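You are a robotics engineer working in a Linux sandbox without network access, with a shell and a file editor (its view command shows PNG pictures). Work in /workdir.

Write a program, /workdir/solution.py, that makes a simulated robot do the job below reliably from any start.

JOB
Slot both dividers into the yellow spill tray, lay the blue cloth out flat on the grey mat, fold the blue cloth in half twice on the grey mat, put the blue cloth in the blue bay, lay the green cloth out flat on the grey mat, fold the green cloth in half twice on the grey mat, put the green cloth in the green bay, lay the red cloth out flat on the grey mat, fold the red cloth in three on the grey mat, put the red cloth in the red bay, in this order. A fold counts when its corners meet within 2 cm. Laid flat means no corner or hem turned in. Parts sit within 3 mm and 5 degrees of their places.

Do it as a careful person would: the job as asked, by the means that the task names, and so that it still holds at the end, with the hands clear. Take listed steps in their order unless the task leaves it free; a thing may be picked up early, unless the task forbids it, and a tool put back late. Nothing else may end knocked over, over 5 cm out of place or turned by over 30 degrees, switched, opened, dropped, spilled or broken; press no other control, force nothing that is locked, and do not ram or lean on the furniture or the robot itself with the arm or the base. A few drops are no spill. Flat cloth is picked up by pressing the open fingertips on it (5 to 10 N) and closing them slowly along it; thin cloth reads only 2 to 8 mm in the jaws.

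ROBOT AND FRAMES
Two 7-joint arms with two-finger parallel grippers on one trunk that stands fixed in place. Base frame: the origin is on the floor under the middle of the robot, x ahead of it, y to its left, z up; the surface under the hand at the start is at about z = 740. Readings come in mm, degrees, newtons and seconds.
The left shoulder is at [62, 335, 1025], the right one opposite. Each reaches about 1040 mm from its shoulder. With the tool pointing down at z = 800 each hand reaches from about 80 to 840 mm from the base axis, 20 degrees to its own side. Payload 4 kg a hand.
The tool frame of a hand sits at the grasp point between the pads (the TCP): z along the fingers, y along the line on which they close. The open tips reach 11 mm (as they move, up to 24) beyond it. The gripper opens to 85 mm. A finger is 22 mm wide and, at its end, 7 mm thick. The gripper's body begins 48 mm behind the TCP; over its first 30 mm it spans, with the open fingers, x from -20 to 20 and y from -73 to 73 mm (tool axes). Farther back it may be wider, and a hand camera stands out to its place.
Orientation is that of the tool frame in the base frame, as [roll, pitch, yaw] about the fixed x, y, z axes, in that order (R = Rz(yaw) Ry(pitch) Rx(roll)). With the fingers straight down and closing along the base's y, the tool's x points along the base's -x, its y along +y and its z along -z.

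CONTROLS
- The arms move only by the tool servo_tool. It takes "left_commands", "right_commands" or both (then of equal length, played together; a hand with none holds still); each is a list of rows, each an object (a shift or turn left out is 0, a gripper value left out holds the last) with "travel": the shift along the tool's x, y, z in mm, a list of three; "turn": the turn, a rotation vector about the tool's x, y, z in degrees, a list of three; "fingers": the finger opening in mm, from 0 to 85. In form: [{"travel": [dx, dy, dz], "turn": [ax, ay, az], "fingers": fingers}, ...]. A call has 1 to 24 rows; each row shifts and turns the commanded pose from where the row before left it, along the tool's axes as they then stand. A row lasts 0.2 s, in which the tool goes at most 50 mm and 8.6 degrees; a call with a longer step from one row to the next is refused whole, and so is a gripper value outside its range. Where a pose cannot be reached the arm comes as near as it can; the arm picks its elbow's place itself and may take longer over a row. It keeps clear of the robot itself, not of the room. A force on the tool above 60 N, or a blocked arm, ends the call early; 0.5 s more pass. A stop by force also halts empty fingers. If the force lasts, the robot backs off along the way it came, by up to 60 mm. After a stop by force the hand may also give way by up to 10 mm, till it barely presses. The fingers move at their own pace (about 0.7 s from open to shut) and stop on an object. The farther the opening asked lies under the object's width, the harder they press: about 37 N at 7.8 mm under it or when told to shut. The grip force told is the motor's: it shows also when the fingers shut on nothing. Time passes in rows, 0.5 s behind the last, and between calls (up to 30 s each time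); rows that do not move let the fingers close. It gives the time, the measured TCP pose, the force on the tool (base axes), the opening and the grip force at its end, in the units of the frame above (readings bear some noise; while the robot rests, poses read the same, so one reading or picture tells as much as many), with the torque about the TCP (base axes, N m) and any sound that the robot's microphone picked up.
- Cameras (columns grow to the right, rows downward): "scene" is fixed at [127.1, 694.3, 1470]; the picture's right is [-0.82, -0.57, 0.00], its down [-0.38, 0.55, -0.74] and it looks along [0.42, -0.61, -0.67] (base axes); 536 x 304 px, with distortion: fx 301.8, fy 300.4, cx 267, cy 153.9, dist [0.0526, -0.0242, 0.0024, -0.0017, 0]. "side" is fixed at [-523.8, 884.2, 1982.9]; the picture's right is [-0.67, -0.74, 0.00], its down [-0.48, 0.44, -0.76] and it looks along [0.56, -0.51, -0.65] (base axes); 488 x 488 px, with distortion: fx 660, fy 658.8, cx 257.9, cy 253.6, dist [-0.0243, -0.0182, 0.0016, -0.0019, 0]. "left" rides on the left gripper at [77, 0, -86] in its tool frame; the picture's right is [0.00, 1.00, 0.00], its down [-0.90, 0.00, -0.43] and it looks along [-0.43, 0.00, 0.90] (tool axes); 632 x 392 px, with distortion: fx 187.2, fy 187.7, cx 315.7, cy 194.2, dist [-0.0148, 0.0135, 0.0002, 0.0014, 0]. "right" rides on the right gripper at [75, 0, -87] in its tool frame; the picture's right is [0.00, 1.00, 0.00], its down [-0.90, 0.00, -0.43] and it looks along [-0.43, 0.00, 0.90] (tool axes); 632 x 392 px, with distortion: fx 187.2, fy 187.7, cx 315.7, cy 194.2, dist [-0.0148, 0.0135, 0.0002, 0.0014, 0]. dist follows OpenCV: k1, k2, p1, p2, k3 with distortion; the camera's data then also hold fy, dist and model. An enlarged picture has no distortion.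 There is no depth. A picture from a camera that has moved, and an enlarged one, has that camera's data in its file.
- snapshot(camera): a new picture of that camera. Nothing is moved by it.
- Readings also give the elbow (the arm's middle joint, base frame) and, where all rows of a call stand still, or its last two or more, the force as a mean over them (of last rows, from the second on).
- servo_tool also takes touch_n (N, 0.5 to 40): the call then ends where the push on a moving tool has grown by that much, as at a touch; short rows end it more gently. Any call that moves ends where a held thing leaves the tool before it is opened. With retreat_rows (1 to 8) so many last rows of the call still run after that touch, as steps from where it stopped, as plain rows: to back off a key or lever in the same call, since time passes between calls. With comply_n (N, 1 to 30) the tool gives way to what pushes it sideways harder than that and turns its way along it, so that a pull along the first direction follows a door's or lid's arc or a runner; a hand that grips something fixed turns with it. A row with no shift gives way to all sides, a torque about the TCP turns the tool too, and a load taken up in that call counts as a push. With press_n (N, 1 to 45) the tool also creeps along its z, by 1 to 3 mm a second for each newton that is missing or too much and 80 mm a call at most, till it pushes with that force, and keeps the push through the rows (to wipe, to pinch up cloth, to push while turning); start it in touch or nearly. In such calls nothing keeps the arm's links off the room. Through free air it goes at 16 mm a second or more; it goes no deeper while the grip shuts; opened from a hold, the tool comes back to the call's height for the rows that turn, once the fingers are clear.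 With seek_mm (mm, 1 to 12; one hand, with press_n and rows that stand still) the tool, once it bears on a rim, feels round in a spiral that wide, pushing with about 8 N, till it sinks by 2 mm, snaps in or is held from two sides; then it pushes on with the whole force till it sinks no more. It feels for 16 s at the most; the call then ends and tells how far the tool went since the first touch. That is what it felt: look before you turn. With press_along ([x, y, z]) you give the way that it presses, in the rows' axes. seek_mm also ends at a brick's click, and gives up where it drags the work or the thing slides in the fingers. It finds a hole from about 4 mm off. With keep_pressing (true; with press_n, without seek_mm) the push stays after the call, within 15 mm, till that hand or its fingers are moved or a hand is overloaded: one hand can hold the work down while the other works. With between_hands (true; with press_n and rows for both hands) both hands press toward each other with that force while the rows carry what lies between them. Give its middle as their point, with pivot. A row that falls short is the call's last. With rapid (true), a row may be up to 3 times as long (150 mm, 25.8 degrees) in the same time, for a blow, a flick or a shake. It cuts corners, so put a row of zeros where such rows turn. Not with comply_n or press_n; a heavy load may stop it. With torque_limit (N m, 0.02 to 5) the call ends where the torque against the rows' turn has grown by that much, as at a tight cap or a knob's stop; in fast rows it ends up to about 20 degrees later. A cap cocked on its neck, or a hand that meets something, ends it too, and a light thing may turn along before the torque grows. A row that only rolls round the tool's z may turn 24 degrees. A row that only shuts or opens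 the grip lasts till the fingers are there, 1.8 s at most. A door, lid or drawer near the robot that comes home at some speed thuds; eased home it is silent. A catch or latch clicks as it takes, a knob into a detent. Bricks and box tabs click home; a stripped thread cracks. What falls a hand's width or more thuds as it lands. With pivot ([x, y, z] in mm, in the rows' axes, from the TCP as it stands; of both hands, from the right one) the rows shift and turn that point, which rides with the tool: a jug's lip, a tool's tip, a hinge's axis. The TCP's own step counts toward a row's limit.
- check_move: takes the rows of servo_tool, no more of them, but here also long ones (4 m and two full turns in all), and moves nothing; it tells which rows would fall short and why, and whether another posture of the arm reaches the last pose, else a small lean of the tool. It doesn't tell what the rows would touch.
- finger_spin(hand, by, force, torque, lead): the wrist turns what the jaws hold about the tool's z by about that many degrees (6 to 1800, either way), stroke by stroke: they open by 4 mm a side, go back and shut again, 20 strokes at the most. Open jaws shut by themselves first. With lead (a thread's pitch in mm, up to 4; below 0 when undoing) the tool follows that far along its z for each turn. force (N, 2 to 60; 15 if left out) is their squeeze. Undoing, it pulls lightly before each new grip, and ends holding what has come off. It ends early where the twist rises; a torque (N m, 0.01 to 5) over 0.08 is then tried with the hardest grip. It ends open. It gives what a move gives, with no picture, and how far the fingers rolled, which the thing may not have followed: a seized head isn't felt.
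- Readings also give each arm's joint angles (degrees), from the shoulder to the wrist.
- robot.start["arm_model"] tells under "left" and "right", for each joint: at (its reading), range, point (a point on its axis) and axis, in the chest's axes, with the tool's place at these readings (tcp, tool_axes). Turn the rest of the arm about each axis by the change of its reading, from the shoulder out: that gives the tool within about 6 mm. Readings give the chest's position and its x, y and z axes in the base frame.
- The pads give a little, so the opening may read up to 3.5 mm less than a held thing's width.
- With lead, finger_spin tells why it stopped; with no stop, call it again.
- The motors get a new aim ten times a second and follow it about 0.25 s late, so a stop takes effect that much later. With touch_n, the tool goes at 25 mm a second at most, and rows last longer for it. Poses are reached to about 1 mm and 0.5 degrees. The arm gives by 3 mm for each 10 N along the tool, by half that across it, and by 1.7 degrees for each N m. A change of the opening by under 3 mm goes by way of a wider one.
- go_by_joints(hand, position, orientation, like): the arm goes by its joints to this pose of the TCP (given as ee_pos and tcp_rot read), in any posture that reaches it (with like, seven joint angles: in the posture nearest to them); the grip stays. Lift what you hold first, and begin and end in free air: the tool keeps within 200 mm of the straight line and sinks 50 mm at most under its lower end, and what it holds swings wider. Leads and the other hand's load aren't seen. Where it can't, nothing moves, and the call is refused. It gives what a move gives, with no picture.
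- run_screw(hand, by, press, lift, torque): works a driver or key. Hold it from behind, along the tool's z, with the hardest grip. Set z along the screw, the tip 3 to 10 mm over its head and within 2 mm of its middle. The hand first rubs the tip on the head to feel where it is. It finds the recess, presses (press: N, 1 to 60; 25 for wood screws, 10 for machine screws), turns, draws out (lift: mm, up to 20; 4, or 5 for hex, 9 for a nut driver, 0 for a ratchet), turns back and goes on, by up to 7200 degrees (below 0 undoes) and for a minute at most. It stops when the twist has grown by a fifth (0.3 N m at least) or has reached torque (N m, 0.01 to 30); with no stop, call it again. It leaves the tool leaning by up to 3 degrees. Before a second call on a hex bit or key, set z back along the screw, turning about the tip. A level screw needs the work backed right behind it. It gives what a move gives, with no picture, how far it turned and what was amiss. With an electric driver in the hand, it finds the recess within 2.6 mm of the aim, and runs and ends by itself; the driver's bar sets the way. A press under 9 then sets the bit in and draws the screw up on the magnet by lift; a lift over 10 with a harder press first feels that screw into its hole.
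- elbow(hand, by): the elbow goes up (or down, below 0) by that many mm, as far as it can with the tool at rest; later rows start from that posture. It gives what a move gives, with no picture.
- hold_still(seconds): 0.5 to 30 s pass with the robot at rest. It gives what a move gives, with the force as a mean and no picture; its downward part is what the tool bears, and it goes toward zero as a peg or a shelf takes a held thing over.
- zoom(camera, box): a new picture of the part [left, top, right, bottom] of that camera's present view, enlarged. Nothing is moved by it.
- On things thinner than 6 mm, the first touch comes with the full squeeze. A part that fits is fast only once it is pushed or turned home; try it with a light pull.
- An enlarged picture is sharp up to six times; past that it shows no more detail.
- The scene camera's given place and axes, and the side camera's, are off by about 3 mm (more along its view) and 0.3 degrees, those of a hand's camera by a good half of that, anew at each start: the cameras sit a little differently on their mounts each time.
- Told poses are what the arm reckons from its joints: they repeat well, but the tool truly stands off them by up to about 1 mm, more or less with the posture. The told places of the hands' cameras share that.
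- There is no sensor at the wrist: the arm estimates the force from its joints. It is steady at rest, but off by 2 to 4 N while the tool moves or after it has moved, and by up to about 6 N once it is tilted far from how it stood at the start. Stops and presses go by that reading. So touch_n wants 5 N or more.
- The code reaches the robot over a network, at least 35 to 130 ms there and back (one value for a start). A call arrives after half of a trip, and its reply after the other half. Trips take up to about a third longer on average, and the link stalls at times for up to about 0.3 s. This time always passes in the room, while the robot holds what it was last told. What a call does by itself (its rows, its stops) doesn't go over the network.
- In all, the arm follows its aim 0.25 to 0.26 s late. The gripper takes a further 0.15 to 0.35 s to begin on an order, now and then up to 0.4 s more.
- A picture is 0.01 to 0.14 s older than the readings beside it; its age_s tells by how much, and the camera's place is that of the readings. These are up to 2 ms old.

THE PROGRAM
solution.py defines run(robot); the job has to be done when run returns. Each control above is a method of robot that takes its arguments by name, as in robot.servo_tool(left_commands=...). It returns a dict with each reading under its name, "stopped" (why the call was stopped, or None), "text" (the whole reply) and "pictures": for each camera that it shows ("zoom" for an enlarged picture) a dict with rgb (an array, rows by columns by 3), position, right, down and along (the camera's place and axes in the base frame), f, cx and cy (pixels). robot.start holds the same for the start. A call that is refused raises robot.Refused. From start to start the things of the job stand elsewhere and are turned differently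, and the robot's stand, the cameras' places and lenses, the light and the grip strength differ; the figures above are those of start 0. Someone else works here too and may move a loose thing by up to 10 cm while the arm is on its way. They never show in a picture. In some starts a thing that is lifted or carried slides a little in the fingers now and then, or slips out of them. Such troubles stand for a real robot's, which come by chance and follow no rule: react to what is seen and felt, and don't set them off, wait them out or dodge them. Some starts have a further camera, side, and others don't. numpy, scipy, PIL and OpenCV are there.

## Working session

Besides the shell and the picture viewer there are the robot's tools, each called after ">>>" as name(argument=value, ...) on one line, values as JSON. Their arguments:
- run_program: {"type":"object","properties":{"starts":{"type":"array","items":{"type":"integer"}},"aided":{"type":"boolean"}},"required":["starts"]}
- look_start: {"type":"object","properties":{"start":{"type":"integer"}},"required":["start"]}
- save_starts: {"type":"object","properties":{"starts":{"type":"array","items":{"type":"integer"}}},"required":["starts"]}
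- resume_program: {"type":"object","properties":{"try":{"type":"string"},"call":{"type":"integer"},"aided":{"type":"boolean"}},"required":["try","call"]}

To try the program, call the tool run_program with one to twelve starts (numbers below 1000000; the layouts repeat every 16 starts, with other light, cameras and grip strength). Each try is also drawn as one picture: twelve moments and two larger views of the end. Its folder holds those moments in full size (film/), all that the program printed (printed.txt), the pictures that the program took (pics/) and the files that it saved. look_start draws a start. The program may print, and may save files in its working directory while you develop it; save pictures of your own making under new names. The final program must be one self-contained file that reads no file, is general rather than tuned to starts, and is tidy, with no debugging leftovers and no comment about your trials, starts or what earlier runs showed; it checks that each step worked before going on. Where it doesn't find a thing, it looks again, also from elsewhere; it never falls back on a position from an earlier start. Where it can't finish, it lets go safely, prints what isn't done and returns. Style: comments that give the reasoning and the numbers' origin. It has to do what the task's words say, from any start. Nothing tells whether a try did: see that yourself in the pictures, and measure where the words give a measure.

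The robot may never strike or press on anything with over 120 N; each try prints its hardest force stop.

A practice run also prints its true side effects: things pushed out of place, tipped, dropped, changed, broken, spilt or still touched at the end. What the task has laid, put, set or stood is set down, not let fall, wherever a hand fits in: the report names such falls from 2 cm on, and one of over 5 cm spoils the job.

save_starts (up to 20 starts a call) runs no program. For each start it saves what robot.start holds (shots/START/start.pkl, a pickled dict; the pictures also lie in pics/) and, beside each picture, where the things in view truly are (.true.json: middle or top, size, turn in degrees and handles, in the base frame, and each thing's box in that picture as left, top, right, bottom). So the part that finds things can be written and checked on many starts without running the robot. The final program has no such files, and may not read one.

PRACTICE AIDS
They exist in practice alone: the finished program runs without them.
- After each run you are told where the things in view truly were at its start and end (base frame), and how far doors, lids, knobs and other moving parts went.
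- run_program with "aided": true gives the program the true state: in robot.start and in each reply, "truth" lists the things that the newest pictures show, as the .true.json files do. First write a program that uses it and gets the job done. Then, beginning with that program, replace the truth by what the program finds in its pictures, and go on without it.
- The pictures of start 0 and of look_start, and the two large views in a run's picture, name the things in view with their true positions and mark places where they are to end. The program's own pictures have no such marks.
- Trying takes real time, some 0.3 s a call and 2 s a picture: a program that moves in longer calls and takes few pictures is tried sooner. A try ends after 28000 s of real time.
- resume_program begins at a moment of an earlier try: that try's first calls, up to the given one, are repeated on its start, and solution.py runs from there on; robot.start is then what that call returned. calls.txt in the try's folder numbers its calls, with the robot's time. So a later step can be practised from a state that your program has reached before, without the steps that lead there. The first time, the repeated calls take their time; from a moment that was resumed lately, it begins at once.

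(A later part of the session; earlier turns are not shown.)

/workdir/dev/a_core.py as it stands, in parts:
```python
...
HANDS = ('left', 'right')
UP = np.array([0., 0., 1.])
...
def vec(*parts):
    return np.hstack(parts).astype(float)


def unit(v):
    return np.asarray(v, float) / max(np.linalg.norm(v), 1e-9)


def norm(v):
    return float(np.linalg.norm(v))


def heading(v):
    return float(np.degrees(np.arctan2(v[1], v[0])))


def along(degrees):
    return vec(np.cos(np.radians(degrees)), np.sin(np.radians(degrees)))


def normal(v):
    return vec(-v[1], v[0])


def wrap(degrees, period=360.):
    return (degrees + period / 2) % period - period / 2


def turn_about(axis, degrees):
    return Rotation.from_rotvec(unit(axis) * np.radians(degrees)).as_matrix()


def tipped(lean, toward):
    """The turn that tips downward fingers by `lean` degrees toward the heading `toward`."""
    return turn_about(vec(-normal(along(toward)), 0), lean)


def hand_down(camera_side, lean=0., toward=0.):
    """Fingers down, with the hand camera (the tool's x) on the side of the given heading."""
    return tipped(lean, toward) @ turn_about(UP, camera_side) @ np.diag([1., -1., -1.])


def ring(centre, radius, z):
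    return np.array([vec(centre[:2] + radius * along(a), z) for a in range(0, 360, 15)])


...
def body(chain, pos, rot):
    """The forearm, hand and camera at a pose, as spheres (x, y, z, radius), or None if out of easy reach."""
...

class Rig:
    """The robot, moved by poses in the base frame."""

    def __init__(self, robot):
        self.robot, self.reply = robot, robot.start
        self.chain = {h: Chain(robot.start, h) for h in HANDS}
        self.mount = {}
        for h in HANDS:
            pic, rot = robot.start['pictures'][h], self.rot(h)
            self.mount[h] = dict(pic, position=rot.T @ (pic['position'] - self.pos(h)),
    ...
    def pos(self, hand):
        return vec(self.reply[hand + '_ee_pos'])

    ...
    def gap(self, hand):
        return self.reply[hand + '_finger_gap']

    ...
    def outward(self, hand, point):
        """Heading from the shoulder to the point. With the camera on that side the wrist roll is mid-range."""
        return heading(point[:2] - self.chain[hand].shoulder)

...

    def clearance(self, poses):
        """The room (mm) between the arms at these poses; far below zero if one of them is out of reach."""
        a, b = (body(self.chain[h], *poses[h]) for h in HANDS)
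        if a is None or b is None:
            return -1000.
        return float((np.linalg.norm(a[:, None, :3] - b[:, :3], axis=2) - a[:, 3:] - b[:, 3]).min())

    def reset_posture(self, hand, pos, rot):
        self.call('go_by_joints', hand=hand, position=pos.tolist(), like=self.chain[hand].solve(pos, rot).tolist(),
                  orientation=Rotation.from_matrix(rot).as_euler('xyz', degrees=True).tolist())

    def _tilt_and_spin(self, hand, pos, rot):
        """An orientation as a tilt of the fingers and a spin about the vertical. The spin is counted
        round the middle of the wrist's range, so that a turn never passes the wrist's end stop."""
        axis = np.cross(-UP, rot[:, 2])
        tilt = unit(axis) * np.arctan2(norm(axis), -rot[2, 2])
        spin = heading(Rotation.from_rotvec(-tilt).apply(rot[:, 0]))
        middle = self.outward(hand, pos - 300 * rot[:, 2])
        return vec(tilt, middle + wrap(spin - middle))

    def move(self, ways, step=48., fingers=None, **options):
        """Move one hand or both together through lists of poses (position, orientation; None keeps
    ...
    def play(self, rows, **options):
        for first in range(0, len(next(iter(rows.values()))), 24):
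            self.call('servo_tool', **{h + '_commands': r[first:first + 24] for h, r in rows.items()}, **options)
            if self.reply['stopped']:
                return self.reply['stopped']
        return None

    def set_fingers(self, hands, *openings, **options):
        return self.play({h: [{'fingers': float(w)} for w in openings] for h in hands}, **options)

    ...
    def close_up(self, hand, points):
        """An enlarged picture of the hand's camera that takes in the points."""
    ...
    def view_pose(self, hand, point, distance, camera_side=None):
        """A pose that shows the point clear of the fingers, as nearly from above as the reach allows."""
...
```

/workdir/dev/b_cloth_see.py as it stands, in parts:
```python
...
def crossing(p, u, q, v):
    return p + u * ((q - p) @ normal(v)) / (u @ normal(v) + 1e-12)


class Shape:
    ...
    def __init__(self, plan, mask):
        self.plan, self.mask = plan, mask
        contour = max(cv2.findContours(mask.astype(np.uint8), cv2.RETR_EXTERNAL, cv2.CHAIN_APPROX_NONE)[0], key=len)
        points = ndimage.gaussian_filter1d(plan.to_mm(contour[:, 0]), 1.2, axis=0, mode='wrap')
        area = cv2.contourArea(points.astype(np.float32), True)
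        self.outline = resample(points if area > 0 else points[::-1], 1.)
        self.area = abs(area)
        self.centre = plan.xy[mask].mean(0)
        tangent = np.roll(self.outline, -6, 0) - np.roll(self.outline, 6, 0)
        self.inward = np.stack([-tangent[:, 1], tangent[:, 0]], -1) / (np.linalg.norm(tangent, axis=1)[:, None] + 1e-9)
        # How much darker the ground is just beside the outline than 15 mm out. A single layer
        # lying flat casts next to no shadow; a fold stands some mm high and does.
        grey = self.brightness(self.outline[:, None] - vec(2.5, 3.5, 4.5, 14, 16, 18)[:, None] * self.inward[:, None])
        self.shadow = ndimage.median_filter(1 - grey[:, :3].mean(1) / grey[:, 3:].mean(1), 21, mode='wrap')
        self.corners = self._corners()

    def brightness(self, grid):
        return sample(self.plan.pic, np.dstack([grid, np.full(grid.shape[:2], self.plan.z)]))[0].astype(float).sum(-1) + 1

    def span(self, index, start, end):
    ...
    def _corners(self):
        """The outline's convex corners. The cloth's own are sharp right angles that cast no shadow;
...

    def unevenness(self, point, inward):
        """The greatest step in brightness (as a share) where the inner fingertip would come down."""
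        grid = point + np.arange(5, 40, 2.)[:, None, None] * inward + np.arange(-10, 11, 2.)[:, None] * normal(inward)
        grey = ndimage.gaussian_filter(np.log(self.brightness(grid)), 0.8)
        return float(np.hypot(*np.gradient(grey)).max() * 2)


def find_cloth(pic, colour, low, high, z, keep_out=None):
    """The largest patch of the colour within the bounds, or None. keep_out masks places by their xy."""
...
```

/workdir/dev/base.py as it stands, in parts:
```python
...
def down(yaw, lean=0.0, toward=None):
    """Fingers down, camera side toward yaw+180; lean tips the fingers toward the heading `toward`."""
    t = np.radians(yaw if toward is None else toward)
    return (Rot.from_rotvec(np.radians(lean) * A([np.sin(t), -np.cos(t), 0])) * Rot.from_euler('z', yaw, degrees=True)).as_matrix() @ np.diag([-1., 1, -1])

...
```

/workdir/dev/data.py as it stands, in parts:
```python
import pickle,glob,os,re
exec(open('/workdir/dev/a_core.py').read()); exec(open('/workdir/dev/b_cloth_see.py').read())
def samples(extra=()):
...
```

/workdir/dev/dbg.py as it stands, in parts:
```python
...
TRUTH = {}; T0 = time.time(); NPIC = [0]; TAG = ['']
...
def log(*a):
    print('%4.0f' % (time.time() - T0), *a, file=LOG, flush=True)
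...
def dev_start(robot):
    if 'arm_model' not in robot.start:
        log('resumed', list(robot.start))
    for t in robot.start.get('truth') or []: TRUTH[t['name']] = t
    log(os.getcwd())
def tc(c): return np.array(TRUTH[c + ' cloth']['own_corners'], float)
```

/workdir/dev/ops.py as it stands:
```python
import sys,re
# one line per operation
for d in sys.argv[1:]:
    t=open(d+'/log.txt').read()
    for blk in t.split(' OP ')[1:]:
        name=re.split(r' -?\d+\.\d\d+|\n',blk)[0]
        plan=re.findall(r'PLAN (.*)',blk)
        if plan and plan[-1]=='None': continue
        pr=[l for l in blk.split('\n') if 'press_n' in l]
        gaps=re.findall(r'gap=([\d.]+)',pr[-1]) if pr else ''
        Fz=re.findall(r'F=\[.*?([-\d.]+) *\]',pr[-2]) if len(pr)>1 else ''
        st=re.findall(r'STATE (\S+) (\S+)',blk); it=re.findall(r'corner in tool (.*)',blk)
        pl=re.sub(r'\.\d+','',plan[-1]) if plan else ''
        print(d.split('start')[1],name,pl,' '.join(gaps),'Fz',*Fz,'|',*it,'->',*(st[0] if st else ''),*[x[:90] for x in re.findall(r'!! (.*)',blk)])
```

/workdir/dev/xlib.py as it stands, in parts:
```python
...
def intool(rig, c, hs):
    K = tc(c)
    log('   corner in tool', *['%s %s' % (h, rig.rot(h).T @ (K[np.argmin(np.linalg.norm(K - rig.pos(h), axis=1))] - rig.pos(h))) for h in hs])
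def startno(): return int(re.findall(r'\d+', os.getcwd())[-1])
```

View /tmp/m.png

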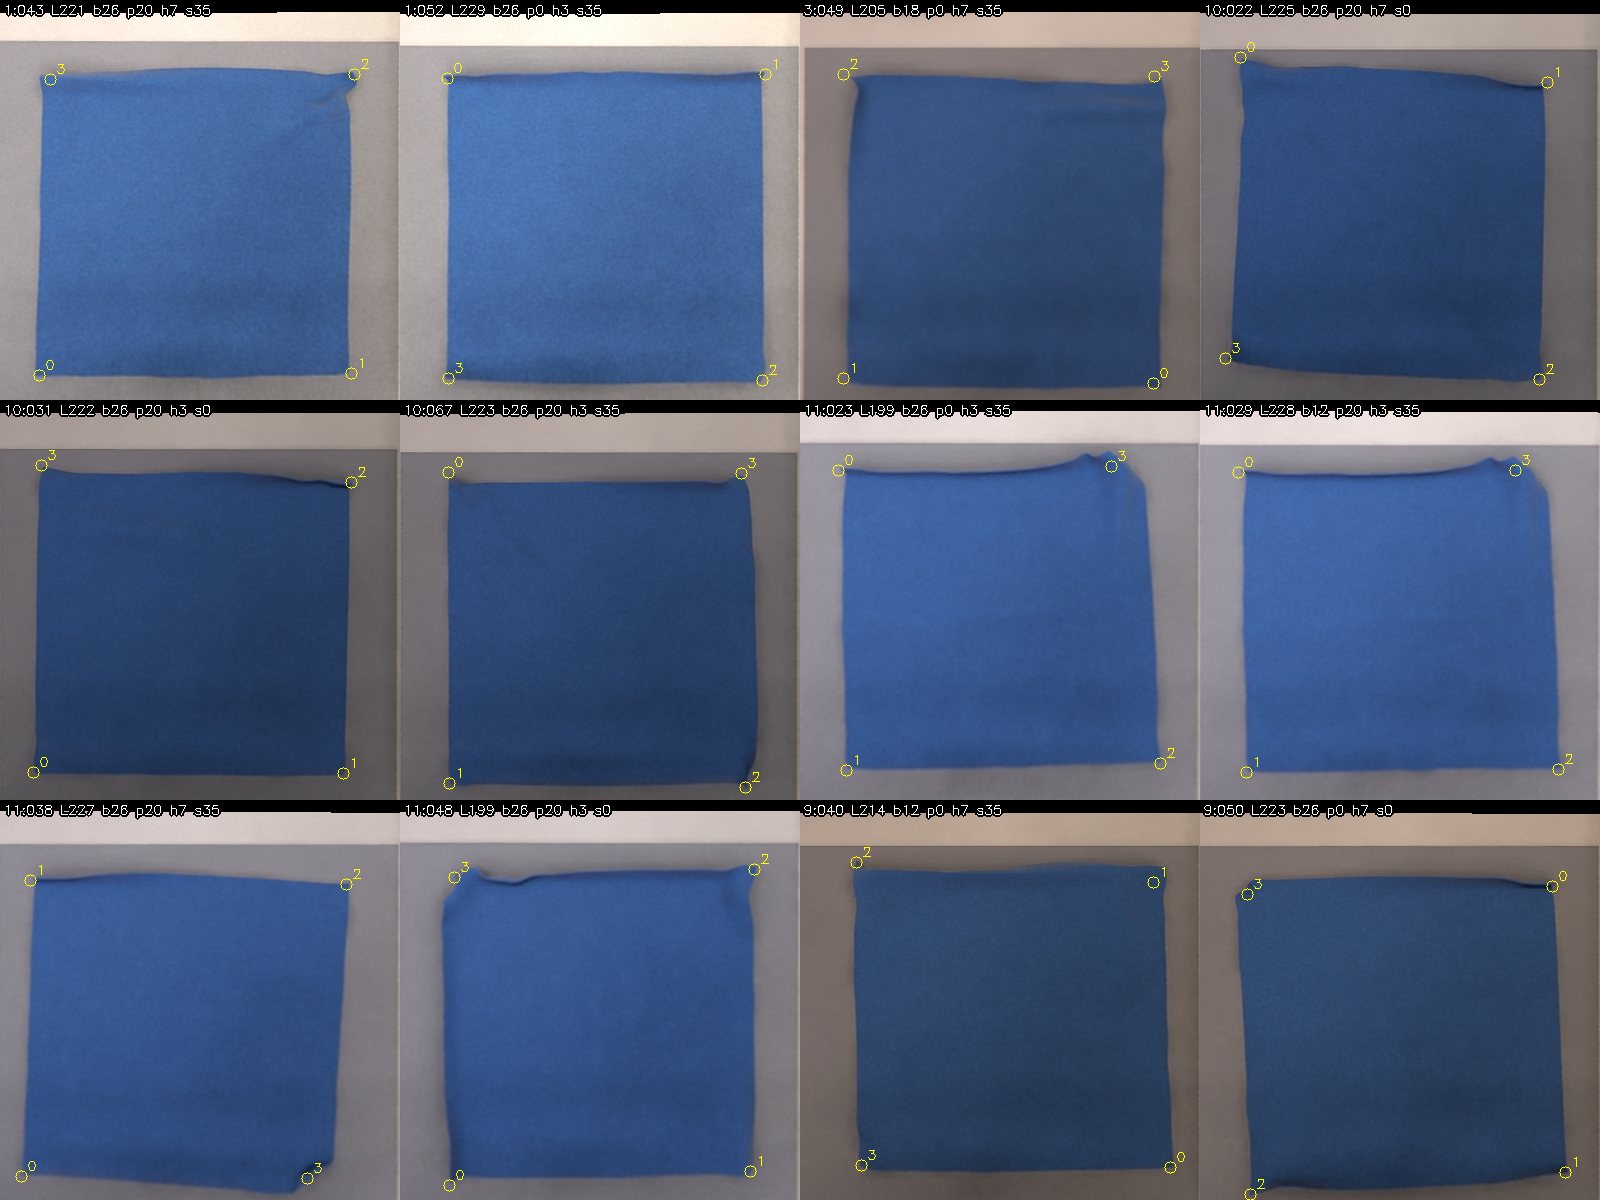

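```bash
cd /workdir
python3 - <<'E'
s=open('dev/a_core.py').read()
a=s.index('    def clearance('); b=s.index('    def reset_posture(')
s=s[:a]+s[b:]
s=s.replace('_tilt_and_spin','tilt_and_spin')
s=s.replace('''class Rig:
''','''def clearance(a, b):
    return float((np.linalg.norm(a[:, None, :3] - b[:, :3], axis=2) - a[:, 3:] - b[:, 3]).min())


class Rig:
''')
open('dev/a_core.py','w').write(s)
s=open('dev/b_cloth_see.py').read()
s=s.replace('''    def unevenness(''','''    def _quad(self):
        """The four-sided figure that the middle parts of the outline's sides span, counter-clockwise."""
        quad = cv2.boxPoints(cv2.minAreaRect(self.outline.astype(np.float32))).astype(float)
        quad = quad if cv2.contourArea(quad.astype(np.float32), True) > 0 else quad[::-1]
        lines = []
        for a, b in zip(quad, np.roll(quad, -1, 0)):
            run, depth = (self.outline - a) @ unit(b - a) / norm(b - a), (self.outline - a) @ normal(unit(b - a))
            points = self.outline[(np.abs(run - 0.5) < 0.38) & (depth < 30) & (self.inward @ normal(unit(b - a)) > 0.7)]
            if len(points) < 20:
                return quad
            line = cv2.fitLine(points.astype(np.float32), cv2.DIST_HUBER, 1., 0.01, 0.01)[:, 0].astype(float)
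            lines.append((line[2:], line[:2]))
        return np.array([crossing(*lines[k - 1], *lines[k]) for k in range(4)])

    def unevenness(''').replace('''        self.corners = self._corners()
''','''        self.corners = self._corners()
        self.quad = self._quad()
        self.sides = np.linalg.norm(np.roll(self.quad, -1, 0) - self.quad, axis=1)
        self.missing = np.linalg.norm(self.outline - self.quad[:, None], axis=2).min(1)
''')
open('dev/b_cloth_see.py','w').write(s)
E
cat > dev/d_cloth.py <<'E'


# ---------------------------------------------------------------- handling cloth

TIP = 24.  # The shut fingertips end this far beyond the TCP.
P = dict(bite=30., outer=-10., pitch=0., low=3., sweep=35., side=14., steps=1, tilt=0., apex=0.75)


def tip_pose(point, z, rot):
    """The pose with the shut fingertips over the point and their lowest edge at height z."""
    return vec(point, z + 11 * abs(rot[2, 0]) + 7 * abs(rot[2, 1])) - TIP * rot[:, 2], rot


def hem_grip(edge, inward, **more):
    return dict(point=edge + (P['bite'] + P['outer']) / 2 * inward, inward=inward, width=P['bite'] - P['outer'], **more)


class Cloth:
    def __init__(self, rig, room, colour, size):
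        self.rig, self.room, self.colour, self.size = rig, room, colour, size
        self.mat, self.z = room.mat[:2], room.mat[2]

    def park(self, hand):
        return vec(420, self.mat[1] + (340 if hand == 'left' else -380), self.z + 220), hand_down(0)

    def look(self, centre=None, radius=190, hand='left'):
        rig = self.rig
        centre = vec(self.mat if centre is None else centre, self.z)
        poses = {h: rig.view_pose(h, centre, 400, 0) if h == hand else self.park(h) for h in HANDS}
        rig.move(poses, fingers=85)
        for h in HANDS:
            if abs(rig.reply[h + '_joint angles'][2]) > 25:
                rig.reset_posture(h, *poses[h])
        pic = rig.close_up(hand, ring(centre, radius, self.z))
        return find_cloth(pic, self.colour, centre[:2] - 300, centre[:2] + 300, self.z + 1, self.room.over_tray if hand == 'left' else None)

    def ways(self, hand, grip, track):
        """All ways in which the hand can take the grip and follow the track: (cost, poses, bodies)."""
        rig, found = self.rig, []
        for side, lean in itertools.product((90, -90), (0, 12, -12, 24, -24)):
            spin = heading(grip['inward']) + side
            rot = tipped(P['tilt'], heading(grip['inward'])) @ hand_down(spin, lean, spin)
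            poses, cost = [tip_pose(grip['point'], self.z, rot)], 0.5 * abs(lean)
            bodies = [body(rig.chain[hand], *poses[0])]
            swung = 0
            for xy, z, swing, pitch in track:
                if bodies[-1] is None:
                    break
                for extra in (0, 8, -8, 16, -16, 24):
                    pose = tip_pose(xy, z, tipped(extra, rig.outward(hand, xy)) @ tipped(*pitch) @ turn_about(UP, swing) @ rot)
                    spheres = body(rig.chain[hand], *pose)
                    if spheres is not None:
                        break
                # The wrist must not have to go round the other way, which would wring the cloth.
                wrung = abs(rig.tilt_and_spin(hand, *pose)[3] - rig.tilt_and_spin(hand, *poses[-1])[3] - swing + swung) > 120
                poses.append(pose)
                bodies.append(None if wrung else spheres)
                cost, swung = cost + 0.15 * abs(extra), swing
            if bodies[-1] is not None:
                found.append((cost, poses, bodies))
        return found

    def plan(self, choices):
        """The best of the choices, each (cost, {hand: (grip, track)}), as {hand: (grip, poses)}; or None."""
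        best, least = None, np.inf
        for cost, jobs in sorted(choices, key=lambda c: c[0]):
            if cost >= least:
                break
            for ways in itertools.product(*(self.ways(h, *job) for h, job in jobs.items())):
                room = min(map(clearance, ways[0][2], ways[1][2])) if len(ways) == 2 else 50
                total = cost + sum(w[0] for w in ways) + max(50 - room, 0)
                if room > 15 and total < least:
                    best, least = {h: (jobs[h][0], w[1]) for h, w in zip(jobs, ways)}, total
        log('PLAN', best and (list(best), least))
        return best

    def pinch(self, plan):
        rig = self.rig
        widths = {h: grip['width'] for h, (grip, _) in plan.items()}
        ways = {h: [(poses[0][0] + z * UP, poses[0][1]) for z in (70, 2)] for h, (_, poses) in plan.items()}
        rig.move({h: ways.get(h) or self.park(h) for h in HANDS}, fingers=widths)
        rig.play({h: [{'fingers': float(w)}] * 6 for h, w in widths.items()}, press_n=7)
        rig.play({h: [{'fingers': float(f)} for f in np.linspace(w, 0, P['steps'] + 1)[1:]] for h, w in widths.items()}, press_n=7)
        if all(rig.gap(h) > 0.4 for h in plan):
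            return True
        rig.set_fingers(plan, 24)
        rig.move({h: (rig.pos(h) + 60 * UP, None) for h in plan})
        return False

    def carry(self, plan, step=35):
        self.rig.move({h: poses[1:3] for h, (_, poses) in plan.items()}, step=step)
        intool(self.rig, self.colour, list(plan))
        self.rig.move({h: poses[3:] for h, (_, poses) in plan.items()}, step=step)

    def let_go(self, hands, ahead, sweep=None):
        rig = self.rig
        sweep = P['sweep'] if sweep is None else sweep
        rig.set_fingers(hands, 16)
        rig.move({h: [(rig.pos(h) + vec(sweep * ahead, z), None) for z in (0, 70)] for h in hands}, step=20, fingers=24)

    def drag_out(self, point, inward):
        """Lift the cloth by one place till it hangs free, and trail it onto the mat from the left."""
        x = np.clip(self.mat[0], 400, 450)
        choices = []
        for turned in (0, 45, -45, 90):
            grip = dict(point=point, inward=along(heading(inward) + turned), width=44)
            swing = wrap(-90 - heading(grip['inward']), 180)
            track = [(point, self.z + 150, 0, (0, 0))] + [(vec(x, self.mat[1] + y), self.z + z, swing, (0, 0)) for y, z in ((330, 1.42 * self.size), (20, 90), (-120, 8))]
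            choices.append((abs(turned) / 3, {'left': (grip, track)}))
        plan = self.plan(choices)
        if plan and self.pinch(plan):
            self.carry(plan, 42)
            self.let_go(plan, vec(0, -1), 15)
        return plan

    def lay(self, grips):
        """Lift the cloth by two places of one hem and trail it onto the mat."""
        half, choices = self.size / 2, []
        length = norm(grips[0]['point'] - grips[1]['point']) + 2
        hang = np.hypot(self.size, self.size - length)
        for ahead, pair in itertools.product((vec(1, 0), vec(0, -1)), (grips, grips[::-1])):
            swing = wrap(heading(ahead) + 90 - heading(pair[0]['point'] - pair[1]['point']))
            across = (half - P['side'] - length / 2) * (pair[0]['corner'] - pair[1]['corner'])
            back, end = (185 if ahead[0] else 260), half - P['bite'] + 3
            jobs = {}
            for h, grip, side in zip(HANDS, pair, (1, -1)):
                jobs[h] = grip, [(grip['point'], self.z + 140, 0, (0, 0))] + [
                    (self.mat + s * ahead + (across + side * length / 2) * normal(ahead), self.z + z, swing, (-pitch, heading(ahead)))
                    for s, z, pitch in ((-back, hang + 10, 0), (20 - back, hang - 25, 0), (end - 70, 50, P['pitch'] / 2), (end - 30, 20, P['pitch']), (end, P['low'], P['pitch']))]
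            if abs(swing) < 135:
                choices.append((0.1 * abs(swing) + (0 if ahead[0] else 20), jobs))
        plan = self.plan(choices)
        if plan and self.pinch(plan):
            self.carry(plan, 42)
            poses = plan['left'][1]
            self.let_go(plan, unit((poses[-1][0] - poses[2][0])[:2]))
        return plan

    def options(self, shape):
        found = []
        if shape.area > 0.85 * self.size ** 2:
            for k in range(4):
                a, b = shape.quad[k], shape.quad[(k + 1) % 4]
                e = unit(b - a)
                grips = [hem_grip(a + P['side'] * e, normal(e), corner=1), hem_grip(b - P['side'] * e, normal(e), corner=1)]
                found.append((500 - 5 * (shape.missing[k] + shape.missing[(k + 1) % 4] + abs(shape.sides[k] - self.size)), grips))

        def grip(corner, way, distance, at_corner):
            index = (corner['index'] + way * int(distance)) % len(shape.outline)
            edge, inward = shape.outline[index], shape.inward[index]
            return hem_grip(edge, inward, corner=at_corner, uneven=shape.unevenness(edge, inward))
        own = [c for c in shape.corners if c['doubt'] < 1.3]
        for c, way in itertools.product(own, (-1, 1)):
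            first = grip(c, way, P['side'], 1)
            ends = [((o['index'] - c['index']) * way) % len(shape.outline) for o in own if o is not c]
            whole = [e for e in ends if abs(e - self.size) < 22 and c['hems'][way] > e - 25]
            if whole:
                found.append((350 - 50 * c['doubt'], [first, grip(c, way, whole[0] - P['side'], 1)]))
                continue
            for d in range(min(c['hems'][way] - 12, int(self.size) - 20), 115, -15):
                second = grip(c, way, d, 0)
                found.append((d - 80 * c['doubt'] - 300 * max(second['uneven'] - 0.08, 0), [first, second]))
        return sorted(found, key=lambda f: -f[0])

    def smooth(self, spots, layers=1):
        """Stroke outward over each (corner, outward) with the shut fingertips and press the corner down."""
        rig = self.rig
        for corner, out in spots:
            z = self.z + 2 * layers
            grip = dict(point=corner - 35 * out, inward=-out, width=0)
            track = [(corner - s * out, z + h, 0, (0, 0)) for s, h in ((35, 50), (35, 4), (15, 2), (6, -1.5), (6, 50))]
            plan = self.plan([(abs(rig.chain[h].shoulder[1] - corner[1]) / 20, {h: (grip, track)}) for h in HANDS])
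            if plan:
                h, (_, poses) = next(iter(plan.items()))
                rig.move({o: poses[1] if o == h else self.park(o) for o in HANDS}, fingers={h: 0})
                rig.move({h: poses[2:5]}, step=15)
                rig.move({h: poses[5]})

    def fold(self, edges, layers, hands):
        """Fold over one of the edges, each (cost, a, b, where a goes, where b goes) with the cloth left of a-b."""
        choices = []
        for cost, a, b, to_a, to_b in edges:
            e, to_e = unit(b - a), unit(to_b - to_a)
            swing, reach = wrap(heading(to_e) - heading(e)), norm(to_a + to_b - a - b) / 2
            middle, to_middle, spread = (a + b) / 2, (to_a + to_b) / 2, norm(b - a) / 2 - P['side']
            jobs = []
            for offset in (-spread, spread) if hands == 2 else (0,):
                grip = hem_grip(middle + offset * e, normal(e))
                end = to_middle + offset * to_e - P['bite'] * normal(to_e)
                low = 2 * layers + P['low']
                jobs.append((grip, [(grip['point'] + share * (end - grip['point']), self.z + z, swing * share, (-pitch * P['pitch'], heading(normal(e))))
                                    for share, z, pitch in ((0.08, 30, 0), (0.5, P['apex'] * reach / 2, 0.3), (0.9, low + 22, 1), (1, low, 1))]))
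            for order in (HANDS, HANDS[::-1]):
                choices.append((cost, dict(zip(order, jobs))))
        plan = self.plan(choices)
        if not plan or not self.pinch(plan):
            return False
        self.carry(plan, 25)
        self.let_go(plan, next(iter(plan.values()))[0]['inward'])
        return True

    def stow(self, edge, inward, length, bay, aheads):
        """Lift the folded cloth by the middle of an edge and trail it into its bay, the same side up."""
        choices = []
        for cost, ahead in aheads:
            grip = hem_grip(edge, inward)
            swing = wrap(heading(ahead) - heading(-inward))
            end = bay[:2] + (length / 2 - P['bite'] + 5) * ahead
            tail = bay[:2] - (length / 2 + 8) * ahead
            hang = length - P['bite']
            track = [(grip['point'] + 0.3 * hang * inward, self.z + 0.7 * hang, 0, (0, 0)), (grip['point'] + 0.8 * hang * inward, self.z + hang + 60, 0, (0, 0)),
                     (tail, self.z + hang + 60, swing, (0, 0)), (tail, bay[2] + hang + 5, swing, (0, 0))]
            track += [(end - hang * (1 - np.cos(a)) * 0 - hang * (1 - s) * ahead, bay[2] + 6 + hang * h, swing, (0, 0)) for a, s, h in ((0, 0.25, 0.85), (0, 0.7, 0.4), (0, 1, 0))]
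            choices.append((cost + 0.1 * abs(swing), {'right': (grip, track)}))
        plan = self.plan(choices)
        if not plan or not self.pinch(plan):
            return False
        self.carry(plan, 30)
        self.let_go(plan, vec(0, 0), 0)
        return True
E
cat > dev/xroom.py <<'E'
class Room:
    def __init__(self):
        self.mat = vec(TRUTH['grey mat']['top']); self.tray = vec(TRUTH['spill tray']['centre'])
    def over_tray(self, xy):
        return (np.abs(xy - self.tray[:2]) < [178, 159]).all(-1)
def state(c, shape=None):
    K = tc(c); log('STATE', TRUTH[c + ' cloth']['lies_open'], TRUTH[c + ' cloth']['top_z'], 'edges', np.linalg.norm(K - np.roll(K, 1, 0), axis=1).round(), 'diag', round(norm(K[0] - K[2])), round(norm(K[1] - K[3])), K.astype(int).tolist())
    if shape: log('SEEN', round(shape.area), shape.sides.round(), shape.missing.round(), shape.quad.round().astype(int).tolist())
def op(s):
    TAG[0] = s; log('OP', s)
def vs(): return 'b%d/%d n%d t%d p%d s%d' % (P['bite'], P['outer'], P['steps'], P['tilt'], P['pitch'], P['sweep'])
E
cat > dev/x5.py <<'E'
def run(robot):
    dev_start(robot); rig = Rig(robot); room = Room()
    rng = np.random.default_rng(startno())
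    for h in HANDS: rig.reset_posture(h, *Cloth(rig, room, '', 0).park(h))
    def vary(multi=False):
        b, o, t = [(28, -10, 0), (36, -8, 0), (30, -10, 2), (36, 5, 0)][rng.integers(4)]
        P.update(bite=b + 6 * multi, outer=o, tilt=t, steps=rng.choice([1, 4]), pitch=rng.choice([0, 15]), sweep=35)
    for c in ('blue', 'green', 'red'):
        C = Cloth(rig, room, c, 258)
        def look(where=None, **k):
            s = C.look(where, **k); state(c, s); return s
        where = vec(TRUTH[c + ' cloth']['centre'])[:2]
        for it in range(9):
            shape = look(where)
            if TRUTH[c + ' cloth']['lies_open'] >= 0.94 and shape.missing.max() < 14: break
            vary(); done = False
            for score, grips in C.options(shape)[:4]:
                op('lay%d %s' % (norm(grips[0]['point'] - grips[1]['point']), vs()))
                done = C.lay(grips)
                if done: break
            where = None
            for k in sorted(shape.corners, key=lambda k: k['doubt'] + rng.uniform(0, .4)):
                if done: break
                d = unit(k['sides'][1] + k['sides'][-1]); op('single %.1f' % k['doubt'])
                done = C.drag_out(k['tip'] + 18 * d, d); where = C.mat + [0, 50]
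            if norm(vec(TRUTH[c + ' cloth']['centre'])[:2] - C.mat) > 150: where = vec(TRUTH[c + ' cloth']['centre'])[:2]
        else:
            return
        def iron(shape, pts, layers):
            P['tilt'] = 0
            op('iron'); C.smooth([(p, unit(np.sign(p - shape.centre))) for p in pts], layers); return look()
        K = tc(c)
        shape = iron(shape, [q for q in shape.quad if K[np.linalg.norm(K[:, :2] - q, axis=1).argmin(), 2] > 746], 1)
        def edge(Q, d):
            k = int(np.argmax([(Q[i] + Q[(i + 1) % 4]) @ d for i in range(4)])); return np.roll(Q, -k, 0)
        def attempt(name, f, shape, multi=False, **k):
            for t in range(4):
                vary(multi); op(name + ' ' + vs()); ok = f(shape); shape = look(**(k if ok else {}))
                if ok: break
            return shape
        X, Y = vec(1, 0), vec(0, 1)
        if c != 'red':
            def f1(s): Q = edge(s.quad, X); return C.fold([(0, Q[0], Q[1], Q[3], Q[2])], 1, 2)
            shape = attempt('fold1', f1, shape)
            shape = iron(shape, edge(shape.quad, -X)[:2], 2)
            nh = 1 + (startno() + (c == 'green')) % 2
            def f2(s): Q = edge(s.quad, Y); return C.fold([(0, Q[0], Q[1], Q[3], Q[2])], 3, nh)
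            shape = attempt('fold2x%d' % nh, f2, shape, True)
            def f3(s):
                Q = edge(s.quad, Y if startno() % 4 < 2 else -Y)
                return C.stow((Q[0] + Q[1]) / 2, normal(unit(Q[1] - Q[0])), norm(Q[2] - Q[1]), vec(TRUTH[c + ' bay']['top']), [(0, along(a)) for a in (0, 90, 180, 270)])
        else:
            def f1(s): Q = edge(s.quad, -Y); return C.fold([(0, Q[0], Q[1], Q[0] + .64 * (Q[3] - Q[0]), Q[1] + .64 * (Q[2] - Q[1]))], 1, 2)
            shape = attempt('third1', f1, shape)
            def f2(s): Q = edge(s.quad, Y); return C.fold([(0, Q[0], Q[1], Q[3], Q[2])], 4, 2)
            shape = attempt('third2', f2, shape)
            def f3(s):
                Q = edge(s.quad, X)
                return C.stow((Q[0] + Q[1]) / 2, normal(unit(Q[1] - Q[0])), norm(Q[2] - Q[1]), vec(TRUTH[c + ' bay']['top']), [(0, X)])
        attempt('stow', f3, shape, True, where=vec(TRUTH[c + ' bay']['top'])[:2], hand='right')
E
cat > dev/b.sh <<'E'
cd /workdir; cat dev/a_core.py dev/b_cloth_see.py dev/d_cloth.py dev/dbg.py dev/xlib.py dev/xroom.py dev/$1.py > solution.py; (cd /tmp; python3 -c "exec(open('/workdir/solution.py').read())"); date
E
cat > dev/fake.py <<'E'
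# kinematic stand-in for catching crashes: replays stored pictures
import pickle,sys,os,glob,numpy as np
from scipy.spatial.transform import Rotation as Ro
class Refused(Exception): pass
class Fake:
    Refused=Refused
    def __init__(s,n,pics):
        s.start=pickle.load(open(f'/workdir/shots/{n}/start.pkl','rb')); s.pics=[pickle.load(open(p,'rb')) for p in pics]; s.k=0
        s.start['truth']=s.pics[0]['truth']+[t for f in glob.glob(f'/workdir/shots/{n}/pics/*.true.json') for t in __import__('json').load(open(f))]
        s.r={k:v for k,v in s.start.items() if k not in('pictures','truth')}; s.r['text']=''
    def servo_tool(s,left_commands=None,right_commands=None,**k):
        s.r=dict(s.r)
        for h,rows in(('left',left_commands),('right',right_commands)):
            if not rows: continue
            assert len(rows)<=24
            p=np.array(s.r[h+'_ee_pos']);R=Ro.from_euler('xyz',s.r[h+'_tcp_rot'],degrees=True)
            for w in rows:
                t=np.array(w.get('travel',[0,0,0.]));u=np.array(w.get('turn',[0,0,0.]))
                assert np.linalg.norm(t)<=50 and np.linalg.norm(u)<=8.6,(t,u)
                p=p+R.apply(t);R=R*Ro.from_rotvec(u,degrees=True)
                if 'fingers' in w: s.r[h+'_finger_gap']=max(w['fingers'],2)
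            s.r[h+'_ee_pos']=p.tolist();s.r[h+'_tcp_rot']=R.as_euler('xyz',degrees=True).tolist()
        return s.r
    def go_by_joints(s,hand,position,orientation,like):
        s.r=dict(s.r);s.r[hand+'_ee_pos']=position;s.r[hand+'_tcp_rot']=orientation;s.r[hand+'_joint angles']=like;return s.r
    def zoom(s,camera,box):
        D=s.pics[min(s.k,len(s.pics)-1)];s.k+=1
        return dict(s.r,pictures={'zoom':D['pic']},truth=D['truth'])
if __name__=='__main__':
    os.chdir('/tmp'); os.makedirs('fake_start1',exist_ok=True); os.chdir('fake_start1')
    G={}; exec(open('/workdir/solution.py').read(),G); G['run'](Fake(int(sys.argv[1]),['/workdir/'+p for p in sys.argv[2:]]))
E
bash dev/b.sh x5; python3 dev/fake.py 1 runs/009_start1/p0{04,34,52}.pkl 2>&1 | tail -5; grep -E "OP|PLAN|SEEN" /tmp/fake_start1/log.txt | cut -c1-150 | head -40
```

```text
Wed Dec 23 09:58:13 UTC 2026
    G={}; exec(open('/workdir/solution.py').read(),G); G['run'](Fake(int(sys.argv[1]),['/workdir/'+p for p in sys.argv[2:]]))
                                                       ~~~~~~~~^^^^^^^^^^^^^^^^^^^^^^^^^^^^^^^^^^^^^^^^^^^^^^^^^^^^^^^^^^^^^^
  File "<string>", line 699, in run
  File "<string>", line 659, in dev_start
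TypeError: string indices must be integers, not 'str'
```

```bash
cd /workdir; sed -i "s/for t in __import__('json').load(open(f))\]/for t in __import__('json').load(open(f))['things']]/" dev/fake.py; python3 dev/fake.py 1 runs/009_start1/p0{04,34,52}.pkl 2>&1 | tail -5; grep -E "OP|PLAN|SEEN" /tmp/fake_start1/log.txt | cut -c1-150 | head -40
```

```text
    G={}; exec(open('/workdir/solution.py').read(),G); G['run'](Fake(int(sys.argv[1]),['/workdir/'+p for p in sys.argv[2:]]))
                                                       ~~~~~~~~^^^^^^^^^^^^^^^^^^^^^^^^^^^^^^^^^^^^^^^^^^^^^^^^^^^^^^^^^^^^^^
  File "<string>", line 714, in run
  File "<string>", line 553, in options
AttributeError: 'NoneType' object has no attribute 'area'
   0 SEEN 31467 [193. 184. 264. 241.] [ 11.  13.  24. 127.] [[359, 361], [520, 254], [581, 427], [381, 601]]
   0 OP lay194 b36/-8 n4 t0 p15 s35
   1 PLAN (['left', 'right'], 12.034554004267573)
   1 SEEN 43105 [209. 267. 236. 157.] [21. 14. 16.  7.] [[377, 327], [563, 233], [613, 495], [378, 484]]
   1 OP lay216 b36/5 n4 t0 p15 s35
   1 PLAN (['left', 'right'], 7.087144449778199)
   1 SEEN 12477 [ 50. 254.  49. 249.] [0. 1. 0. 0.] [[353, 136], [350, 86], [604, 86], [602, 135]]
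   1 OP iron
   2 PLAN (['left'], np.float64(9.717703936759762))
   2 PLAN (['left'], np.float64(12.199399999998715))
   2 PLAN (['left'], np.float64(12.1994))
   2 PLAN (['left'], np.float64(9.731845080817354))
   2 SEEN 65890 [260. 255. 258. 256.] [5. 4. 0. 2.] [[349, 136], [350, -124], [605, -123], [604, 135]]
   2 OP fold1 b28/-10 n1 t0 p0 s35
   2 PLAN (['right', 'left'], 0.0)
   3 SEEN 65890 [260. 255. 258. 256.] [5. 4. 0. 2.] [[349, 136], [350, -124], [605, -123], [604, 135]]
   3 OP iron
   3 PLAN (['left'], np.float64(9.710402363951436))
   3 PLAN (['right'], np.float64(10.284346855944003))
   3 SEEN 65890 [260. 255. 258. 256.] [5. 4. 0. 2.] [[349, 136], [350, -124], [605, -123], [604, 135]]
   3 OP fold2x2 b42/-8 n4 t0 p0 s35
   4 PLAN (['left', 'right'], 6.0)
   4 SEEN 65890 [260. 255. 258. 256.] [5. 4. 0. 2.] [[349, 136], [350, -124], [605, -123], [604, 135]]
   4 OP stow b42/-8 n1 t0 p15 s35
   4 PLAN (['right'], 0.01181478445198536)
   5 SEEN 38490 [152. 252. 150. 258.] [1. 3. 0. 1.] [[348, 27], [351, -124], [603, -123], [606, 28]]
```

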